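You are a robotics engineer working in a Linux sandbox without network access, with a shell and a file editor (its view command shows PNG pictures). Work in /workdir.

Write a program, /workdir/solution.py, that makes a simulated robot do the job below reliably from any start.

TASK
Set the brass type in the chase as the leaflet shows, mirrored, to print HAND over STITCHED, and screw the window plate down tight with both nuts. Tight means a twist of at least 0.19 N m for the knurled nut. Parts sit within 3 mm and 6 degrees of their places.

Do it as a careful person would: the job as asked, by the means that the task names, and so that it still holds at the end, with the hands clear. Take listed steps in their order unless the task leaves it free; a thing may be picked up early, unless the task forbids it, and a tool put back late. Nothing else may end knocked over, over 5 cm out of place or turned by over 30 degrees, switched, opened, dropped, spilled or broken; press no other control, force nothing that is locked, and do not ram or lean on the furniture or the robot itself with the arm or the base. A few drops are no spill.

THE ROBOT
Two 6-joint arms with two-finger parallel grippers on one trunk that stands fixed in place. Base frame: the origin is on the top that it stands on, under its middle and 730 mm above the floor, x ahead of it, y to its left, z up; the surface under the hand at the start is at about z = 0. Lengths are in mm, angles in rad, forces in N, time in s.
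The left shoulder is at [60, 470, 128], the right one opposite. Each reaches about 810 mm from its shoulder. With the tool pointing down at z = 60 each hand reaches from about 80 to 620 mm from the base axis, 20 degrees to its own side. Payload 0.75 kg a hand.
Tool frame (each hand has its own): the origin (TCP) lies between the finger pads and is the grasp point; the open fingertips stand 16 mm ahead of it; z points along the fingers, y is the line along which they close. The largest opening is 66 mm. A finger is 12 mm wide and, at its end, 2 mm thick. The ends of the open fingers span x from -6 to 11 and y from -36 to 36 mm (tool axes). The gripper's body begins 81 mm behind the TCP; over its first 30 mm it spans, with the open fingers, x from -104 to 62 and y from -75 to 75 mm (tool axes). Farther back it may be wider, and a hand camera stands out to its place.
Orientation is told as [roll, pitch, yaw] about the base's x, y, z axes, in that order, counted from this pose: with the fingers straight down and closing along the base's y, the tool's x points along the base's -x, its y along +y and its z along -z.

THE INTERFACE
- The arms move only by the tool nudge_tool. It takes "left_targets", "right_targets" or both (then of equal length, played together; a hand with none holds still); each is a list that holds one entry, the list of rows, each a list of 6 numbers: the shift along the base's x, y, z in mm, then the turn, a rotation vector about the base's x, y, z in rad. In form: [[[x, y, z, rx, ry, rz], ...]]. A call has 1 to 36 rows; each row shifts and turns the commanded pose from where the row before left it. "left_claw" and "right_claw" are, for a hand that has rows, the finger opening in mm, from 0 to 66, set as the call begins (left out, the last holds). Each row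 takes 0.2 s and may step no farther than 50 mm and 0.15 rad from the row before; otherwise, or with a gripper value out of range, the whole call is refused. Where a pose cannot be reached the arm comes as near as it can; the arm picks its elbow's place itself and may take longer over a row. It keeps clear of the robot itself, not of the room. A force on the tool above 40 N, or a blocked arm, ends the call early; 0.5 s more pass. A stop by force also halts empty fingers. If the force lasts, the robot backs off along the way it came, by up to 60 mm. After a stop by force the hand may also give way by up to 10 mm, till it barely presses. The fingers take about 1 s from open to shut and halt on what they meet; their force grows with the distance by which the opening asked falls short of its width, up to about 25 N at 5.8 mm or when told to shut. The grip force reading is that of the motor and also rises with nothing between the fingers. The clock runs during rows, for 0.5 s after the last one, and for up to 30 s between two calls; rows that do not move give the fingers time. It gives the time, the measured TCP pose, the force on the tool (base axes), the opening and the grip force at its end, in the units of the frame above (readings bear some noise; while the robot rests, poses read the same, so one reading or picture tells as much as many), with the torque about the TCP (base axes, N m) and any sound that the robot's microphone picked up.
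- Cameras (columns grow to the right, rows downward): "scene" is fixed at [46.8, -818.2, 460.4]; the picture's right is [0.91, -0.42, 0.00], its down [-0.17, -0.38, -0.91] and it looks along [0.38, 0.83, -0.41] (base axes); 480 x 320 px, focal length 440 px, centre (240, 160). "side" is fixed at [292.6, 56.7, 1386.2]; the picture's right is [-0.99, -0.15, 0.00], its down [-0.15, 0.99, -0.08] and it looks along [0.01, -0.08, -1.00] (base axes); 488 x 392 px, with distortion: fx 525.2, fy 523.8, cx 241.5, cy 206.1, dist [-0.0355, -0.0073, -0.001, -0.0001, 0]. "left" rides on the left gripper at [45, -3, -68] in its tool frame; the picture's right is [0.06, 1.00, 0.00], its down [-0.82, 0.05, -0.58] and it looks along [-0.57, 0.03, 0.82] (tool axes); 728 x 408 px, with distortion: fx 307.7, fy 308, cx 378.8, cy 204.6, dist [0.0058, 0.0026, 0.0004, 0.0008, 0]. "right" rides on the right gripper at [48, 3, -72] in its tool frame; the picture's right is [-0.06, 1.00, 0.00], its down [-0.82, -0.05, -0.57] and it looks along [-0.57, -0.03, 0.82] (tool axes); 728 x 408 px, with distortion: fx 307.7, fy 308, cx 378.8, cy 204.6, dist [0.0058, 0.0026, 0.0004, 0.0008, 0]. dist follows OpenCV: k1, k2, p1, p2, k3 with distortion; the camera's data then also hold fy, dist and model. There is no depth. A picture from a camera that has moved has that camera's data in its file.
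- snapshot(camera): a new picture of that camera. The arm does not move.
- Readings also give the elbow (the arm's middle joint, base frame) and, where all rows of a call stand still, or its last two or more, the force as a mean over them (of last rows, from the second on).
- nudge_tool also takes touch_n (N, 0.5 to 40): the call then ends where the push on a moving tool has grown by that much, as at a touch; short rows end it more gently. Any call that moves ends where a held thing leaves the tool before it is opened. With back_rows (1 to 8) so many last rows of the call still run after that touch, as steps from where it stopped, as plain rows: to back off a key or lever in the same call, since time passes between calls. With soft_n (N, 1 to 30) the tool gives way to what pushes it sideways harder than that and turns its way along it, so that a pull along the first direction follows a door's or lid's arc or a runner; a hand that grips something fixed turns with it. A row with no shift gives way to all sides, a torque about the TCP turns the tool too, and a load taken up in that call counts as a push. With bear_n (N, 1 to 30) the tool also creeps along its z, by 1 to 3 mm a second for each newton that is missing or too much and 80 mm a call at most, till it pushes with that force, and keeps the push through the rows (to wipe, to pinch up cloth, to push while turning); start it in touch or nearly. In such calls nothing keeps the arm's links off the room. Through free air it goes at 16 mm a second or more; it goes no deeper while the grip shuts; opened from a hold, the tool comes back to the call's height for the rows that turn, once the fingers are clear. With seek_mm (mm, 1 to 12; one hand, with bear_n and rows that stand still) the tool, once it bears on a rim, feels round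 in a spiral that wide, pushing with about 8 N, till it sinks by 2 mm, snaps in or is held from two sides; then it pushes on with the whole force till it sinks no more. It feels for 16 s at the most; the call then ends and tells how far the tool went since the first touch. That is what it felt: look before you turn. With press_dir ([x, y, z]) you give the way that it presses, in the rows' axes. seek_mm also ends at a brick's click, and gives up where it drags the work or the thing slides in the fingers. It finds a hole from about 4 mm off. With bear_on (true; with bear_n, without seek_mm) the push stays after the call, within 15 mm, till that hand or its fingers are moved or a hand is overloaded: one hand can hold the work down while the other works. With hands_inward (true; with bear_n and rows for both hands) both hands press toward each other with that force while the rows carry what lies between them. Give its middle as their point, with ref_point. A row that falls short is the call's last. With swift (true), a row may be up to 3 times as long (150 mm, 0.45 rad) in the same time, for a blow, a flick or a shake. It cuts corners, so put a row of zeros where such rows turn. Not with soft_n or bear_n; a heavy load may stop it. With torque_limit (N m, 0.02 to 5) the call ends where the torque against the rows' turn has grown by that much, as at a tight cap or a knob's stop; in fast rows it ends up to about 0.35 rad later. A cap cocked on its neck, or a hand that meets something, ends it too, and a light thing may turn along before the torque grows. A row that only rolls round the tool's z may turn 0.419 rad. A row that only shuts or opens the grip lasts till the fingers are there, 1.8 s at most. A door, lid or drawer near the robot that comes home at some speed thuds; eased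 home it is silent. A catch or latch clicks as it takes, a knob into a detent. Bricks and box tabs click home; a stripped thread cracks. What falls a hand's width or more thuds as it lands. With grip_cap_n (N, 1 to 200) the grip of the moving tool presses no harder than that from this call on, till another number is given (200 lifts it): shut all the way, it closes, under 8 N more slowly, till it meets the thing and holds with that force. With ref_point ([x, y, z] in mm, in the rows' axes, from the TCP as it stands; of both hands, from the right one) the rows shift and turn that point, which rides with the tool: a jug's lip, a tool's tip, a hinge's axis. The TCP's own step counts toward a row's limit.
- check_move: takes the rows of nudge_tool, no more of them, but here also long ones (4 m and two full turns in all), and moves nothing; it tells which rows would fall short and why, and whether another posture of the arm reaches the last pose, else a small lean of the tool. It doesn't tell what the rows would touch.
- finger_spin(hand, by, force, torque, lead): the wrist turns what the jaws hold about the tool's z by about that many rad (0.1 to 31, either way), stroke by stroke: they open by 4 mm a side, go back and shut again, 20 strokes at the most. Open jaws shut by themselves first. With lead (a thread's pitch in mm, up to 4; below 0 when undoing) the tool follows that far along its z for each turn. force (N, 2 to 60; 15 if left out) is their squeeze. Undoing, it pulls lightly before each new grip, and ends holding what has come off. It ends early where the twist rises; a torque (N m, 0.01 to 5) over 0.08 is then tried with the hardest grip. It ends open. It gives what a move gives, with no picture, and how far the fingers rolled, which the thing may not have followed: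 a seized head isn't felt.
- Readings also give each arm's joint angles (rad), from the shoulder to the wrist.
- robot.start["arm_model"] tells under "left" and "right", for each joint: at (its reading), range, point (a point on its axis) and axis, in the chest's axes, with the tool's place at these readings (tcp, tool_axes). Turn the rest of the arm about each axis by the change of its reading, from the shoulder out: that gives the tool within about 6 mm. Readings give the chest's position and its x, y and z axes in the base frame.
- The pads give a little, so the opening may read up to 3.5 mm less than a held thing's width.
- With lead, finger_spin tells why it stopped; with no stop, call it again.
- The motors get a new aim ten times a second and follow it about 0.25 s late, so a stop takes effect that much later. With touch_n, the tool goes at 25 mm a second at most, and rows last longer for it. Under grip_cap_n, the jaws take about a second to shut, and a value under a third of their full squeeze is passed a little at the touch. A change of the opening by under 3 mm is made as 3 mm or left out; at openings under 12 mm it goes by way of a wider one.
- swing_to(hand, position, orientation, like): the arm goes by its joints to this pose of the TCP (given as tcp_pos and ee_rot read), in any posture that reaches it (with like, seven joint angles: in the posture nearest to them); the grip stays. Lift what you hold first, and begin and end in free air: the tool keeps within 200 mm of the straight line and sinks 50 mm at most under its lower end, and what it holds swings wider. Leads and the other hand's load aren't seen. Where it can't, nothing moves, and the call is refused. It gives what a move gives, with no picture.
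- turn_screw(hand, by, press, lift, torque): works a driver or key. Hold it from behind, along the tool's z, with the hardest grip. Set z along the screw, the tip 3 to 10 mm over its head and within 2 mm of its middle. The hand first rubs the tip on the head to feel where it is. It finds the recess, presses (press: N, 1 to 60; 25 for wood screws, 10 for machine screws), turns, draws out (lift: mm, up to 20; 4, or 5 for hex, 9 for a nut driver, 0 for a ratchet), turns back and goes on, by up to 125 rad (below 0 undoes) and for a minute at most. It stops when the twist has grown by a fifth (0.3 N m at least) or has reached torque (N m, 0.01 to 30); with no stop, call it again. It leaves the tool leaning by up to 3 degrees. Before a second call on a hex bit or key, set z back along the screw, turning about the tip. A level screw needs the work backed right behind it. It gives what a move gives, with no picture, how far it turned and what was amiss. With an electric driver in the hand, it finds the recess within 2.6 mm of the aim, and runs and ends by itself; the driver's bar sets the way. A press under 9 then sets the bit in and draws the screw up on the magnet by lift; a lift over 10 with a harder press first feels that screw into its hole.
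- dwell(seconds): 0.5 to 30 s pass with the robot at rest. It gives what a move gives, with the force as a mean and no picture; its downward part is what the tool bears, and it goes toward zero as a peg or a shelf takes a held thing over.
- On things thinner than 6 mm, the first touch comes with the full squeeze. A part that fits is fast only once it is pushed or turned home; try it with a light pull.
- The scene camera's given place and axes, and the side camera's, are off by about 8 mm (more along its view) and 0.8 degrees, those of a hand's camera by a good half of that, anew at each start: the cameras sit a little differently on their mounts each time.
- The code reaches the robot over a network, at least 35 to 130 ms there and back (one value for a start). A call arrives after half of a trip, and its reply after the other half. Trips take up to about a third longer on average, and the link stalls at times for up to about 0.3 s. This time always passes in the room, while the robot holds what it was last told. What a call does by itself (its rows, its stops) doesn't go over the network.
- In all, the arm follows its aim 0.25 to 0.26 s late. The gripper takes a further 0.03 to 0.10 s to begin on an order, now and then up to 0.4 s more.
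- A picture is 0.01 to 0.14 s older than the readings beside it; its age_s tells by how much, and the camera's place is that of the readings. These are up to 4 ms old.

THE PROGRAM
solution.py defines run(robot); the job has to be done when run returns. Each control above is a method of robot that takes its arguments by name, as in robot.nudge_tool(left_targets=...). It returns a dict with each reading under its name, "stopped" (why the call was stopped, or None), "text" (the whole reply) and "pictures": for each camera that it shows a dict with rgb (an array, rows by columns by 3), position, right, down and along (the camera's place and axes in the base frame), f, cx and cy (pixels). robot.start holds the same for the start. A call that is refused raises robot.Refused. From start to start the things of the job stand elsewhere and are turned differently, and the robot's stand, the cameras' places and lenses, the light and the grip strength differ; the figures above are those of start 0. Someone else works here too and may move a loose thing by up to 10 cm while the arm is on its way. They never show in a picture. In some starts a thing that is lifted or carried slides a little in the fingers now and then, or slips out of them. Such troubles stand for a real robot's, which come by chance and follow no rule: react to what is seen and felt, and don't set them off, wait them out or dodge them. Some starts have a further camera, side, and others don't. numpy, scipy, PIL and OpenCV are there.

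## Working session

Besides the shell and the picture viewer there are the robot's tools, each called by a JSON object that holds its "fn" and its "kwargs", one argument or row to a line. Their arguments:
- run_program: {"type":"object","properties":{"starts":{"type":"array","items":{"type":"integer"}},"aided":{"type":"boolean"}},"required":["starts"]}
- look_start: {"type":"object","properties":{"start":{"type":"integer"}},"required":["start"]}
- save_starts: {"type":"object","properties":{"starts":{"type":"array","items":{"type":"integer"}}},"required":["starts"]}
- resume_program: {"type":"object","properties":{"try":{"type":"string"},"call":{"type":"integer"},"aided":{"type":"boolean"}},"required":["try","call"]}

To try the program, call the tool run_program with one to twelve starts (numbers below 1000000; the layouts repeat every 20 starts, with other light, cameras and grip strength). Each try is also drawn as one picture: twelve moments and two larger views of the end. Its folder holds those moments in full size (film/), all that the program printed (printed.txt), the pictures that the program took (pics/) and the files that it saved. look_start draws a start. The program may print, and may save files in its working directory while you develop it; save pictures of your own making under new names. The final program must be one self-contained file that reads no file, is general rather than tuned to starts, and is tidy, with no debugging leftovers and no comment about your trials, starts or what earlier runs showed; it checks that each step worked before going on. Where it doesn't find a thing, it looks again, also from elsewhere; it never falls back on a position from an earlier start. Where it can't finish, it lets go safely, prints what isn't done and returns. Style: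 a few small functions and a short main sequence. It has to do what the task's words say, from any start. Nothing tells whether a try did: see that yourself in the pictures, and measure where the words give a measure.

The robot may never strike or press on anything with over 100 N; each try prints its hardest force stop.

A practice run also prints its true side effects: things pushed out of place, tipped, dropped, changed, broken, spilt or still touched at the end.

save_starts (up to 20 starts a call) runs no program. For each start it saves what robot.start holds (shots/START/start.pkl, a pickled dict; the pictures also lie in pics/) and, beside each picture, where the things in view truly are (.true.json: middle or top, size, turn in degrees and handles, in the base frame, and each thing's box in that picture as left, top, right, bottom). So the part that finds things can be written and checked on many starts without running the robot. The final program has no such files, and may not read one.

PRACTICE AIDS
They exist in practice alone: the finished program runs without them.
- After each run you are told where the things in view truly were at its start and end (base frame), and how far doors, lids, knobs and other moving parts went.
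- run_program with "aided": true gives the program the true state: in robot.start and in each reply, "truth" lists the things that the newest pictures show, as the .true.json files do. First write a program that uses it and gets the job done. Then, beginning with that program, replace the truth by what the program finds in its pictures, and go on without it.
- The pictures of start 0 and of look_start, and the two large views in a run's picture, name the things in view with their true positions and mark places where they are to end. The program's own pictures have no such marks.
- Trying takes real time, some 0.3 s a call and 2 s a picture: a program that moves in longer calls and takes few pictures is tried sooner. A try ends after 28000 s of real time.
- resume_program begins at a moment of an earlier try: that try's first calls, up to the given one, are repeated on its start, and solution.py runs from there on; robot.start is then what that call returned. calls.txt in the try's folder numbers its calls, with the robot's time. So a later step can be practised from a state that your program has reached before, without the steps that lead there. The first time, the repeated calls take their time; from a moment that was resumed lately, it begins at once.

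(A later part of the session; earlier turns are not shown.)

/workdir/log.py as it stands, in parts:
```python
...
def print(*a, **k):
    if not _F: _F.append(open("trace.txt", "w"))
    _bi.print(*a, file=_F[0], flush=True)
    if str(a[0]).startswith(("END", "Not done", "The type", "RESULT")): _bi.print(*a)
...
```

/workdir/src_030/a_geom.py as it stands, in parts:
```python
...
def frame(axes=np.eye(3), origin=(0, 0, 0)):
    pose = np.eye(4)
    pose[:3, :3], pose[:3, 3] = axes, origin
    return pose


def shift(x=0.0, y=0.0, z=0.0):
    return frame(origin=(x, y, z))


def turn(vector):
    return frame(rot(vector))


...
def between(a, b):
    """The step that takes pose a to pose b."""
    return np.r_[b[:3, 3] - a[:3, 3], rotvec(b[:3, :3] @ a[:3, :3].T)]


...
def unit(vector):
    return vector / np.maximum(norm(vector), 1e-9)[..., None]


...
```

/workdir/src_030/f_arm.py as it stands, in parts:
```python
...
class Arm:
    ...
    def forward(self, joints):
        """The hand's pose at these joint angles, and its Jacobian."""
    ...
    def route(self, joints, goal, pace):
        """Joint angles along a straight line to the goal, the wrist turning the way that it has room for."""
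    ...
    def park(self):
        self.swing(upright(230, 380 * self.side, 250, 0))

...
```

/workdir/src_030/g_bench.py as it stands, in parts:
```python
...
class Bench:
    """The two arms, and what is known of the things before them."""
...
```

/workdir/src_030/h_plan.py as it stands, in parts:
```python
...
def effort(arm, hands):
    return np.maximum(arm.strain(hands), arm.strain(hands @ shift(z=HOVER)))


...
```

View /workdir/view/a.png

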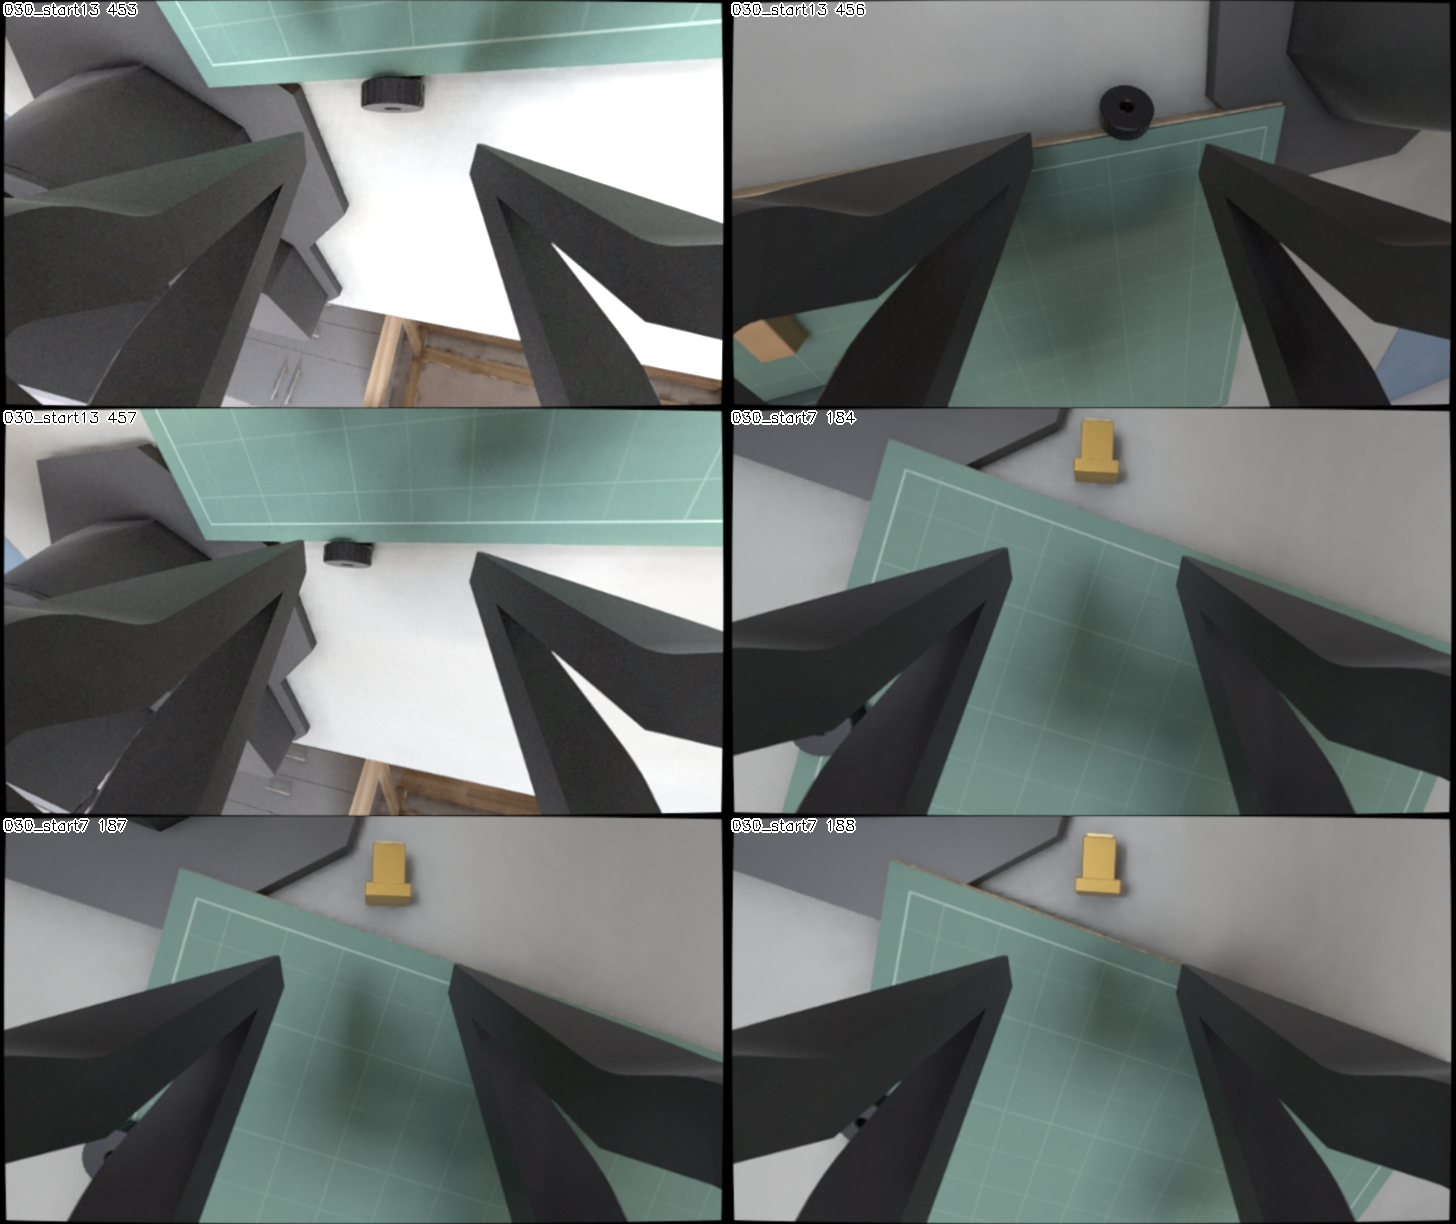

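```bash
cd /workdir && cat x5.py; cat x4.py; cat p1.py; cat ed.py; cat build.sh
```

```text
def main(robot):
    bench = Bench(robot)
    for arm in bench.arms: arm.park()
    L, R = bench.arms
    R.travel(upright(180, -80, 100, 0))
    for P in ((180, -80, 35), (200, 0, 35), (250, 100, 35), (58, 12, 20)):
        goals = [upright(*P, 0) @ shift(z=65), upright(*P, 0)]
        poses = [L.aim, *[L.forward(joints)[0] for joints in L.route(L.joints, goals[0], 45)][3::4], *goals]
        rows = [between(a, b).tolist() for a, b in zip(poses, poses[1:])]
        r = robot.check_move(left_targets=[rows])
        print("RESULT", P, len(rows), r["text"][:600], [k for k in r if k not in ("text",)])

def rescue(bench, thing):
    name = thing.name; trouble = None; bench.failed = []
    seat = _S["seat"] = SEATS[17] if name == NUT else SEATS[TYPE.index(name) if name in TYPE else 11]
    name = NUT if name == NUT else "E" if name == UNREAD else name
    moves = 0
    for n in range(8):
        try:
            if trouble: regain(bench)
            trouble = None
            if not bench.arm.held:
                thing = min((t for t in bench.things if (t.name == NUT) == (name == NUT) and t.name != PLATE), key=lambda t: norm(middle_of(t)[:2] - middle_of(thing)[:2]))
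                grip = close_in(bench, thing, name, seat)
                if grip is None:
                    near = min((t for t in bench.things if t.name != PLATE), key=lambda t: norm(middle_of(t)[:2] - middle_of(thing)[:2]))
                    if moves and stands(near) and norm(middle_of(near)[:2] - middle_of(thing)[:2]) < 40: return "ok(%s) %d/%d" % (near.name, moves, n)
                    return "LOST %d/%d" % (moves, n)
                thing = grip.thing
                if moves and grip.direct and stands(thing): return "ok %d/%d" % (moves, n)
                pick(bench, grip)
            put_aside(bench, seat); thing = bench.things[-1]; moves += 1
        except (Trouble, bench.arm.robot.Refused) as error:
            trouble = error
    return "FAILED %d" % moves

def main(robot):
    bench = Bench(robot); prepare(bench); out = []
    plate = [t for t in bench.things if t.name == PLATE]
    for t in list(bench.things):
        if t.name == PLATE: continue
        m = middle_of(t)
        if plate and t.name == NUT and (abs(apply(inv(plate[0].pose), m)[:2]) < (135, 50)).all(): out.append("byplate"); continue
        off = (t.view.mat(np.c_[circle(22) + m[:2], np.full(20, m[2] - 8)]) > 0).sum() < 12
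        hard = not stands(t) or min(norm(m[:2] - a.points[1, :2]) for a in bench.arms) < 190 or norm(m[:2]) < 120 or off and m[2] < 20
        if hard:
            print("== RESCUE", _p(t), "t=%.0f view %d" % (_S["t"], len(LOG))); STATES.append(_state(bench))
            out.append(_p(t) + " " + rescue(bench, t))
    print("RESULT", len(bench.things), out)
    retire(bench)
from dev import *
import types,sys
def fake(s):
    st=pickle.load(open(f'shots/{s}/start.pkl','rb')); robot=types.SimpleNamespace(start=st,check_move=lambda **k:dict(text='every row is in reach')); b=Bench(robot)
    T={}
    import json
    for f in glob.glob(f'shots/{s}/pics/*.true.json'):
        for t in json.load(open(f))['things']: T[(t['name'],*t['centre'])]=t
    for t in T.values():
        P=upright(*t['centre'][:2],t['foot_top_z'][0],np.radians(t['yaw']))
        if 'chase' in t['name']: b.chase=shift(z=15)@P
        elif 'block' in t['name']:
            if t['tilt']: P=P@shift(-10,0,7.2)@turn(Y*PI/2)
            b.things.append(Thing(UNREAD if t['tilt'] else tname(t['name']),P,1))
    c=b.chase[:3,3] if s!=16 else np.array([350,50,30]); b.things.append(Thing(PLATE,upright(c[0]-100,c[1],29,-PI/2)))
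    free=(SPOTS[:,0]>c[0]-140+38)&(SPOTS[:,0]<c[0]+190-38)&(abs(SPOTS[:,1]-c[1])<310)
    for pose,size in b.obstacles(Thing(NUT,shift(5000))): free&=norm(np.maximum(abs(apply(inv(pose),SPOTS+Z*10))-size,0)[:,:2])>38
    b.free=free; b.arm=b.arms[0]; return b
if __name__=='__main__':
  for s in eval(sys.argv[1]):
    b=fake(s); out=[]; t0=time.time()
    for i,name in enumerate(TYPE):
        c=[t for t in b.things if t.name==name] or [t for t in b.things if t.name==UNREAD]
        if not c: out.append(name+':none'); b.count+=1; continue
        t=c[0]; txt=name+':'
        for k in range(4):
            g=choose_grip(b,t,SEATS[i]); b.forget(t)
            if g is None: txt+='NOGRIP'; break
            b.arm=g.arm; txt+='%s%d(%.1f)'%(g.arm.hand[0],np.degrees(np.arcsin(-g.hold[2,0])) if stands(t) else 99,g.cost)
            if g.direct and stands(t): break
            c,h,t=resting_place(b,g,SEATS[i])
            if t is None: txt+='NOROOM'; break
            if stands(t): t=t._replace(name=name)
            b.things.append(t)
        out.append(txt); b.count+=1
    print(s,b.chase[:2,3],'%.0fs'%(time.time()-t0),' '.join(out))
def sub(f,a,b):
    f=f if f in ('log.py',) else '/workdir/src/'+f.replace('src/',''); s=open(f).read(); assert s.count(a)==1,(f,a,s.count(a)); open(f,'w').write(s.replace(a,b))
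def cut(f,a,b,new):
    """replace from marker a up to (not incl.) marker b (None = end)"""
    f=f if f in ('log.py',) else '/workdir/src/'+f.replace('src/',''); s=open(f).read(); i=s.index(a); j=len(s) if b is None else s.index(b,i+1); open(f,'w').write(s[:i]+new+s[j:])
#!/bin/bash
# build.sh [extra files]: concatenates the sources
cd /workdir; cat src/[a-w]_*.py "$@" > solution.py; python3 -m py_compile solution.py && wc -l solution.py
```

```bash
cd /workdir && cat > x6.py <<'E'
def main(robot):
    bench = Bench(robot)
    for arm in bench.arms: arm.park()
    L, R = bench.arms
    k = int(round(robot.start["left_tcp_pos"][0] * 10)) 
    cases = {0: (L, (178, 422, 19)), 1: (L, (108, 343, 23)), 2: (R, (85, 0, 22)), 3: (L, (60, 15, 16)), 4: (L, (85, 0, 22)), 5: (R, (60, 15, 16))}
    which = [i for i, s in enumerate(STARTX) if abs(s - robot.start["left_tcp_pos"][0]) < 0.06][0]
    arm, P = cases[which]
    u = unit(np.r_[P[:2] - (arm.points[1, :2] if which < 2 else np.zeros(2)), 0]); a0 = np.arctan2(u[1], u[0])
    print("RESULT", arm.hand, P, "outward %.0f" % np.degrees(a0))
    for tilt in (0, 12, 24, 36, 48):
        line = ""
        for dirn in ((0,) if not tilt else (-90, -60, -30, 0, 30, 60, 90)):
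            s = ""
            for yaw in (0, 45, 90, 135, 180, 225, 270, 315):
                g = frame(origin=P) @ turn(Z * (a0 + np.radians(dirn))) @ turn(Y * np.radians(tilt)) @ turn(Z * np.radians(yaw))
                if yaw % 180 and tilt > 24 and dirn: s += "."; continue
                if not np.isfinite(effort(arm, g)): s += "s"; continue
                goals = [g @ shift(z=65), g]
                poses = [arm.aim, *[arm.forward(j)[0] for j in arm.route(arm.joints, goals[0], 45)][3::4], *goals]
                rows = [between(a, b).tolist() for a, b in zip(poses, poses[1:])]
                text = robot.check_move(**{arm.hand + "_targets": [rows]})["text"]
                bad = text.split("(")[0].replace(",", " ").split()
                s += "x" if str(len(rows)) in bad else "+" if "every row" in text else "o"
            line += " %d:%s" % (dirn, s)
        print("RESULT tilt", tilt, line)
E
./py - <<'E' >> x6.py
import pickle
print("STARTX =", [round(pickle.load(open(f'/workdir/shots/{s}/start.pkl','rb'))['left_tcp_pos'][0],2) for s in range(6)])
E
tail -1 x6.py; ./build.sh log.py x6.py
```

```text
STARTX = [289.6, 341.7, 334.6, 344.6, 345.7, 330.9]
1752 solution.py
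```

{"fn": "run_program", "kwargs": {
  "starts": [0,1,2,3,4,5],
  "aided": true
}}

```text
start 0: the program ran to its end; ended at 20 s after 135 calls; force stops 0; side effects: none; picture: runs/031_start0/film.png
truly, at the start (base frame, mm): type chase middle [337.0, -60.0, 29.0], turned -91.0 degrees; letter a block middle [290.0, 284.0, 27.0], turned 79.0 degrees; letter c block middle [426.0, 287.0, 27.0], turned 152.0 degrees; letter d block middle [344.0, 149.0, 27.0], turned 27.0 degrees; letter d block middle [458.0, -35.0, 27.0], turned 97.0 degrees; letter e block middle [338.0, 267.0, 27.0], turned 74.0 degrees; letter h block middle [454.0, 221.0, 27.0], turned 38.0 degrees; letter h block middle [459.0, 134.0, 27.0], turned -179.0 degrees; letter i block middle [400.0, 153.0, 27.0], turned 56.0 degrees; letter n block middle [457.0, -105.0, 27.0], turned 82.0 degrees; letter s block middle [291.0, -241.0, 27.0], turned 60.0 degrees; letter t block middle [382.0, -406.0, 27.0], turned 31.0 degrees; letter t block middle [384.0, -344.0, 27.0], turned -80.0 degrees; blank spacing block middle [421.0, -116.0, 25.0], turned -124.0 degrees; blank spacing block middle [451.0, -243.0, 25.0], turned -134.0 degrees; lozenge block middle [427.0, -363.0, 27.0], turned -58.0 degrees
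truly, at the end (base frame, mm): type chase middle [337.0, -60.0, 29.0], turned -91.0 degrees; letter a block middle [290.0, 284.0, 27.0], turned 79.0 degrees; letter c block middle [426.0, 287.0, 27.0], turned 152.0 degrees; letter d block middle [344.0, 149.0, 27.0], turned 27.0 degrees; letter d block middle [458.0, -35.0, 27.0], turned 97.0 degrees; letter e block middle [338.0, 267.0, 27.0], turned 74.0 degrees; letter h block middle [454.0, 221.0, 27.0], turned 38.0 degrees; letter h block middle [459.0, 134.0, 27.0], turned -179.0 degrees; letter i block middle [400.0, 153.0, 27.0], turned 56.0 degrees; letter n block middle [457.0, -105.0, 27.0], turned 82.0 degrees; letter s block middle [291.0, -241.0, 27.0], turned 60.0 degrees; letter t block middle [382.0, -406.0, 27.0], turned 31.0 degrees; letter t block middle [384.0, -344.0, 27.0], turned -80.0 degrees; blank spacing block middle [421.0, -116.0, 25.0], turned -124.0 degrees; blank spacing block middle [451.0, -243.0, 25.0], turned -134.0 degrees; lozenge block middle [427.0, -363.0, 27.0], turned -58.0 degrees
RESULT left (178, 422, 19) outward -22
RESULT tilt 0  0:xxxxsxxx
RESULT tilt 12  -90:xxxxxsxx -60:xxxxxsxx -30:xxxxsxxx 0:+xxxsxxx 30:xxxxsxxx 60:xxxsxxxx 90:xxxsxxxx
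RESULT tilt 24  -90:xxxxxsxx -60:xxxxxsxx -30:x+xxs+xx 0:+xxxsxxx 30:xxxxsxxx 60:xxxsxxx+ 90:xxxsxxxx
RESULT tilt 36  -90:x...x... -60:x...s... -30:x...s... 0:+xxxsxxx 30:x...s... 60:x...s... 90:x...x...
RESULT tilt 48  -90:x...s... -60:x...s... -30:x...s... 0:+xxxsxxx 30:+...s... 60:x...s... 90:x...s...
END t=4 calls 4 views 0 real 47 cpu 3 mem 102

start 1: the program ran to its end; ended at 14 s after 139 calls; force stops 0; side effects: none; picture: runs/031_start1/film.png
truly, at the start (base frame, mm): type chase middle [300.0, -4.0, 29.0], turned -90.0 degrees; letter a block middle [414.0, 265.0, 27.0], turned 107.0 degrees; letter c block middle [242.0, 284.0, 27.0], turned -156.0 degrees; letter d block middle [374.0, -6.0, 27.0], turned 148.0 degrees; letter d block middle [258.0, 191.0, 27.0], turned 98.0 degrees; letter e block middle [413.0, 301.0, 27.0], turned 127.0 degrees; letter h block middle [294.0, 218.0, 27.0], turned 82.0 degrees; letter h block middle [376.0, -46.0, 27.0], turned -68.0 degrees; letter i block middle [294.0, 151.0, 27.0], turned 131.0 degrees; letter n block middle [422.0, -223.0, 27.0], turned -173.0 degrees; letter s block middle [428.0, -170.0, 27.0], turned -23.0 degrees; letter t block middle [293.0, -275.0, 27.0], turned -15.0 degrees; letter t block middle [365.0, -310.0, 27.0], turned -113.0 degrees; blank spacing block middle [350.0, -214.0, 25.0], turned 33.0 degrees; blank spacing block middle [372.0, -168.0, 25.0], turned 114.0 degrees; lozenge block middle [378.0, -269.0, 27.0], turned 139.0 degrees
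truly, at the end (base frame, mm): type chase middle [300.0, -4.0, 29.0], turned -90.0 degrees; letter a block middle [414.0, 265.0, 27.0], turned 107.0 degrees; letter c block middle [242.0, 284.0, 27.0], turned -156.0 degrees; letter d block middle [374.0, -6.0, 27.0], turned 148.0 degrees; letter d block middle [258.0, 191.0, 27.0], turned 98.0 degrees; letter e block middle [413.0, 301.0, 27.0], turned 127.0 degrees; letter h block middle [294.0, 218.0, 27.0], turned 82.0 degrees; letter h block middle [376.0, -46.0, 27.0], turned -68.0 degrees; letter i block middle [294.0, 151.0, 27.0], turned 131.0 degrees; letter n block middle [422.0, -223.0, 27.0], turned -173.0 degrees; letter s block middle [428.0, -170.0, 27.0], turned -23.0 degrees; letter t block middle [293.0, -275.0, 27.0], turned -15.0 degrees; letter t block middle [365.0, -310.0, 27.0], turned -113.0 degrees; blank spacing block middle [350.0, -214.0, 25.0], turned 33.0 degrees; blank spacing block middle [372.0, -168.0, 25.0], turned 114.0 degrees; lozenge block middle [378.0, -269.0, 27.0], turned 139.0 degrees
RESULT left (108, 343, 23) outward -69
RESULT tilt 0  0:+xxxsxxx
RESULT tilt 12  -90:xxxxxsxx -60:x+xxxsxx -30:xxxxxxxx 0:+xxxsxxx 30:xxx+xxx+ 60:xxxsxxxx 90:xxxsxx+x
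RESULT tilt 24  -90:xxxxxsxx -60:x+xxxsxx -30:++xxs+xx 0:+xxxsxxx 30:xxx+sxx+ 60:xxxsxxx+ 90:xxxsxx+x
RESULT tilt 36  -90:x...x... -60:x...x... -30:+...s... 0:+xx+sxxx 30:x...s... 60:x...x... 90:x...x...
RESULT tilt 48  -90:x...s... -60:x...s... -30:+...s... 0:+xx+sxx+ 30:+...s... 60:x...s... 90:x...s...
END t=3 calls 4 views 0 real 44 cpu 3 mem 102

start 2: the program ran to its end; ended at 19 s after 136 calls; force stops 0; side effects: none; picture: runs/031_start2/film.png
truly, at the start (base frame, mm): type chase middle [250.0, 46.0, 29.0], turned -90.0 degrees; letter a block middle [239.0, 294.0, 27.0], turned 102.0 degrees; letter c block middle [346.0, 305.0, 27.0], turned 70.0 degrees; letter d block middle [350.0, 258.0, 27.0], turned -167.0 degrees; letter d block middle [192.0, 234.0, 27.0], turned 21.0 degrees; letter e block middle [203.0, 424.0, 7.0], turned -103.0 degrees; letter h block middle [187.0, 394.0, 27.0], turned -148.0 degrees; letter h block middle [379.0, 176.0, 27.0], turned 8.0 degrees; letter i block middle [317.0, 28.0, 27.0], turned 173.0 degrees; letter n block middle [327.0, -105.0, 27.0], turned 70.0 degrees; letter s block middle [376.0, -118.0, 27.0], turned -177.0 degrees; letter t block middle [316.0, -289.0, 27.0], turned 2.0 degrees; letter t block middle [332.0, -229.0, 27.0], turned 40.0 degrees; blank spacing block middle [189.0, -162.0, 25.0], turned -80.0 degrees; blank spacing block middle [348.0, 122.0, 25.0], turned 136.0 degrees; lozenge block middle [235.0, -188.0, 27.0], turned -123.0 degrees
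truly, at the end (base frame, mm): type chase middle [250.0, 46.0, 29.0], turned -90.0 degrees; letter a block middle [239.0, 294.0, 27.0], turned 102.0 degrees; letter c block middle [346.0, 305.0, 27.0], turned 70.0 degrees; letter d block middle [350.0, 258.0, 27.0], turned -167.0 degrees; letter d block middle [192.0, 234.0, 27.0], turned 21.0 degrees; letter e block middle [203.0, 424.0, 7.0], turned -103.0 degrees; letter h block middle [187.0, 394.0, 27.0], turned -148.0 degrees; letter h block middle [379.0, 176.0, 27.0], turned 8.0 degrees; letter i block middle [317.0, 28.0, 27.0], turned 173.0 degrees; letter n block middle [327.0, -105.0, 27.0], turned 70.0 degrees; letter s block middle [376.0, -118.0, 27.0], turned -177.0 degrees; letter t block middle [316.0, -289.0, 27.0], turned 2.0 degrees; letter t block middle [332.0, -229.0, 27.0], turned 40.0 degrees; blank spacing block middle [189.0, -162.0, 25.0], turned -80.0 degrees; blank spacing block middle [348.0, 122.0, 25.0], turned 136.0 degrees; lozenge block middle [235.0, -188.0, 27.0], turned -123.0 degrees
RESULT right (85, 0, 22) outward 0
RESULT tilt 0  0:+xxxxxsx
RESULT tilt 12  -90:sx+xxxxx -60:x++xxx+s -30:++xx++sx 0:+xxxxxsx 30:+xx++sx+ 60:xx+xxx++ 90:xxxxsx+x
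RESULT tilt 24  -90:sx+xxx+x -60:x++xx++s -30:++xx++sx 0:++x+++x+ 30:+xx++sx+ 60:xx++xx++ 90:xxxxsx+x
RESULT tilt 36  -90:s...x... -60:x...x... -30:+...+... 0:++x++sx+ 30:+...+... 60:s...s... 90:s...s...
RESULT tilt 48  -90:x...s... -60:x...x... -30:+...+... 0:++x++sx+ 30:s...s... 60:s...s... 90:s...s...
END t=4 calls 4 views 0 real 46 cpu 3 mem 102

start 3: the program ran to its end; ended at 26 s after 141 calls; force stops 0; side effects: none; picture: runs/031_start3/film.png
truly, at the start (base frame, mm): type chase middle [302.0, -2.0, 29.0], turned -90.0 degrees; letter a block middle [299.0, 296.0, 27.0], turned 116.0 degrees; letter c block middle [242.0, 278.0, 27.0], turned -12.0 degrees; letter d block middle [426.0, 1.0, 27.0], turned -55.0 degrees; letter d block middle [387.0, 212.0, 27.0], turned -133.0 degrees; letter e block middle [366.0, 253.0, 27.0], turned -3.0 degrees; letter h block middle [386.0, 319.0, 27.0], turned -171.0 degrees; letter h block middle [428.0, 80.0, 27.0], turned -45.0 degrees; letter i block middle [433.0, 123.0, 27.0], turned -24.0 degrees; letter n block middle [412.0, -208.0, 27.0], turned -90.0 degrees; letter s block middle [244.0, -184.0, 27.0], turned -154.0 degrees; letter t block middle [284.0, -278.0, 27.0], turned 159.0 degrees; letter t block middle [432.0, -313.0, 27.0], turned 18.0 degrees; blank spacing block middle [376.0, -15.0, 25.0], turned 118.0 degrees; blank spacing block middle [425.0, -124.0, 25.0], turned 63.0 degrees; lozenge block middle [383.0, -305.0, 27.0], turned -128.0 degrees
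truly, at the end (base frame, mm): type chase middle [302.0, -2.0, 29.0], turned -90.0 degrees; letter a block middle [299.0, 296.0, 27.0], turned 116.0 degrees; letter c block middle [242.0, 278.0, 27.0], turned -12.0 degrees; letter d block middle [426.0, 1.0, 27.0], turned -55.0 degrees; letter d block middle [387.0, 212.0, 27.0], turned -133.0 degrees; letter e block middle [366.0, 253.0, 27.0], turned -3.0 degrees; letter h block middle [386.0, 319.0, 27.0], turned -171.0 degrees; letter h block middle [428.0, 80.0, 27.0], turned -45.0 degrees; letter i block middle [433.0, 123.0, 27.0], turned -24.0 degrees; letter n block middle [412.0, -208.0, 27.0], turned -90.0 degrees; letter s block middle [244.0, -184.0, 27.0], turned -154.0 degrees; letter t block middle [284.0, -278.0, 27.0], turned 159.0 degrees; letter t block middle [432.0, -313.0, 27.0], turned 18.0 degrees; blank spacing block middle [376.0, -15.0, 25.0], turned 118.0 degrees; blank spacing block middle [425.0, -124.0, 25.0], turned 63.0 degrees; lozenge block middle [383.0, -305.0, 27.0], turned -128.0 degrees
RESULT left (60, 15, 16) outward 14
RESULT tilt 0  0:xxsxxxxx
RESULT tilt 12  -90:xxxxsxxx -60:xxxsxxxx -30:xxxsxxxx 0:+xsxxxxx 30:xsxxxxxx 60:xxxxxxxx 90:sxxxxxxx
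RESULT tilt 24  -90:xxxxsx+x -60:x+xsxxxx -30:xxxsx+xx 0:+xsx+xxx 30:xxs+xxxx 60:xsxxxxx+ 90:xx+xxxxs
RESULT tilt 36  -90:s...s... -60:x...x... -30:x...x... 0:+xxx+xxx 30:x...x... 60:x...x... 90:x...x...
RESULT tilt 48  -90:s...s... -60:s...s... -30:x...x... 0:+xxs+xxx 30:x...x... 60:x...x... 90:x...x...
END t=4 calls 4 views 0 real 56 cpu 4 mem 102

start 4: the program ran to its end; ended at 13 s after 136 calls; force stops 0; side effects: none; picture: runs/031_start4/film.png
truly, at the start (base frame, mm): type chase middle [250.0, 46.0, 29.0], turned -90.0 degrees; letter a block middle [254.0, 375.0, 27.0], turned -90.0 degrees; letter c block middle [310.0, 282.0, 27.0], turned -136.0 degrees; letter d block middle [365.0, 225.0, 27.0], turned -54.0 degrees; letter d block middle [321.0, 139.0, 27.0], turned -101.0 degrees; letter h block middle [366.0, 277.0, 27.0], turned 24.0 degrees; letter h block middle [187.0, 259.0, 27.0], turned 123.0 degrees; letter i block middle [339.0, 76.0, 27.0], turned -172.0 degrees; letter n block middle [330.0, -146.0, 27.0], turned 17.0 degrees; letter s block middle [314.0, -33.0, 27.0], turned 74.0 degrees; letter t block middle [384.0, -213.0, 27.0], turned -138.0 degrees; letter t block middle [363.0, -296.0, 27.0], turned -47.0 degrees; blank spacing block middle [378.0, -7.0, 25.0], turned 22.0 degrees; blank spacing block middle [210.0, -112.0, 25.0], turned 71.0 degrees; lozenge block middle [282.0, -274.0, 27.0], turned 1.0 degrees; lozenge block middle [226.0, -177.0, 27.0], turned -23.0 degrees
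truly, at the end (base frame, mm): type chase middle [250.0, 46.0, 29.0], turned -90.0 degrees; letter a block middle [254.0, 375.0, 27.0], turned -90.0 degrees; letter c block middle [310.0, 282.0, 27.0], turned -136.0 degrees; letter d block middle [365.0, 225.0, 27.0], turned -54.0 degrees; letter d block middle [321.0, 139.0, 27.0], turned -101.0 degrees; letter h block middle [366.0, 277.0, 27.0], turned 24.0 degrees; letter h block middle [187.0, 259.0, 27.0], turned 123.0 degrees; letter i block middle [339.0, 76.0, 27.0], turned -172.0 degrees; letter n block middle [330.0, -146.0, 27.0], turned 17.0 degrees; letter s block middle [314.0, -33.0, 27.0], turned 74.0 degrees; letter t block middle [384.0, -213.0, 27.0], turned -138.0 degrees; letter t block middle [363.0, -296.0, 27.0], turned -47.0 degrees; blank spacing block middle [378.0, -7.0, 25.0], turned 22.0 degrees; blank spacing block middle [210.0, -112.0, 25.0], turned 71.0 degrees; lozenge block middle [282.0, -274.0, 27.0], turned 1.0 degrees; lozenge block middle [226.0, -177.0, 27.0], turned -23.0 degrees
RESULT left (85, 0, 22) outward 0
RESULT tilt 0  0:+xsxxxxx
RESULT tilt 12  -90:xx+xsxxx -60:x++xxx+x -30:++xs++xx 0:+xsxxxxx 30:+xs++xx+ 60:xs+xxx++ 90:sxxxxx+x
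RESULT tilt 24  -90:xx+xsx+x -60:x++xx++x -30:++xs++xx 0:++x+++x+ 30:+xs++xx+ 60:xs++xx++ 90:sx+xxx+x
RESULT tilt 36  -90:s...s... -60:s...s... -30:+...+... 0:++xs++x+ 30:+...+... 60:x...x... 90:s...x...
RESULT tilt 48  -90:s...s... -60:s...s... -30:s...s... 0:++xs++x+ 30:+...+... 60:x...x... 90:x...s...
END t=4 calls 4 views 0 real 40 cpu 4 mem 102

start 5: the program ran to its end; ended at 11 s after 121 calls; force stops 0; side effects: none; picture: runs/031_start5/film.png
truly, at the start (base frame, mm): type chase middle [250.0, 46.0, 29.0], turned -90.0 degrees; letter a block middle [320.0, 343.0, 27.0], turned 21.0 degrees; letter c block middle [276.0, 272.0, 27.0], turned -116.0 degrees; letter d block middle [313.0, 52.0, 27.0], turned 144.0 degrees; letter d block middle [210.0, 245.0, 27.0], turned 139.0 degrees; letter e block middle [270.0, 341.0, 27.0], turned 36.0 degrees; letter h block middle [289.0, 425.0, 9.0], turned -138.0 degrees; letter h block middle [320.0, 264.0, 27.0], turned -68.0 degrees; letter i block middle [343.0, 231.0, 27.0], turned 85.0 degrees; letter n block middle [372.0, 7.0, 27.0], turned 160.0 degrees; letter s block middle [285.0, -171.0, 27.0], turned -90.0 degrees; letter t block middle [287.0, -273.0, 27.0], turned 140.0 degrees; letter t block middle [247.0, -263.0, 27.0], turned -113.0 degrees; blank spacing block middle [317.0, -99.0, 25.0], turned -167.0 degrees; blank spacing block middle [350.0, -142.0, 25.0], turned 65.0 degrees; lozenge block middle [168.0, -326.0, 7.0], turned -106.0 degrees
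truly, at the end (base frame, mm): type chase middle [250.0, 46.0, 29.0], turned -90.0 degrees; letter a block middle [320.0, 343.0, 27.0], turned 21.0 degrees; letter c block middle [276.0, 272.0, 27.0], turned -116.0 degrees; letter d block middle [313.0, 52.0, 27.0], turned 144.0 degrees; letter d block middle [210.0, 245.0, 27.0], turned 139.0 degrees; letter e block middle [270.0, 341.0, 27.0], turned 36.0 degrees; letter h block middle [289.0, 425.0, 9.0], turned -138.0 degrees; letter h block middle [320.0, 264.0, 27.0], turned -68.0 degrees; letter i block middle [343.0, 231.0, 27.0], turned 85.0 degrees; letter n block middle [372.0, 7.0, 27.0], turned 160.0 degrees; letter s block middle [285.0, -171.0, 27.0], turned -90.0 degrees; letter t block middle [287.0, -273.0, 27.0], turned 140.0 degrees; letter t block middle [247.0, -263.0, 27.0], turned -113.0 degrees; blank spacing block middle [317.0, -99.0, 25.0], turned -167.0 degrees; blank spacing block middle [350.0, -142.0, 25.0], turned 65.0 degrees; lozenge block middle [168.0, -326.0, 7.0], turned -106.0 degrees
RESULT right (60, 15, 16) outward 14
RESULT tilt 0  0:xxxxxxsx
RESULT tilt 12  -90:sxxxxxxx -60:xxxxxxxs -30:xxxxxxsx 0:+xxxxxxx 30:xxxxxsxx 60:xxxxsxxx 90:xxxxsxxx
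RESULT tilt 24  -90:xxxxxx+s -60:x+xxxxxx -30:xxxxx+sx 0:+xxx+sxx 30:xxx+xsxx 60:ssssssss 90:ssssssss
RESULT tilt 36  -90:x...x... -60:x...x... -30:x...x... 0:+xxx+sxx 30:s...s... 60:s...s... 90:s...s...
RESULT tilt 48  -90:x...x... -60:x...x... -30:x...x... 0:+xxx+sxx 30:s...s... 60:s...s... 90:s...s...
END t=4 calls 4 views 0 real 43 cpu 3 mem 102
```

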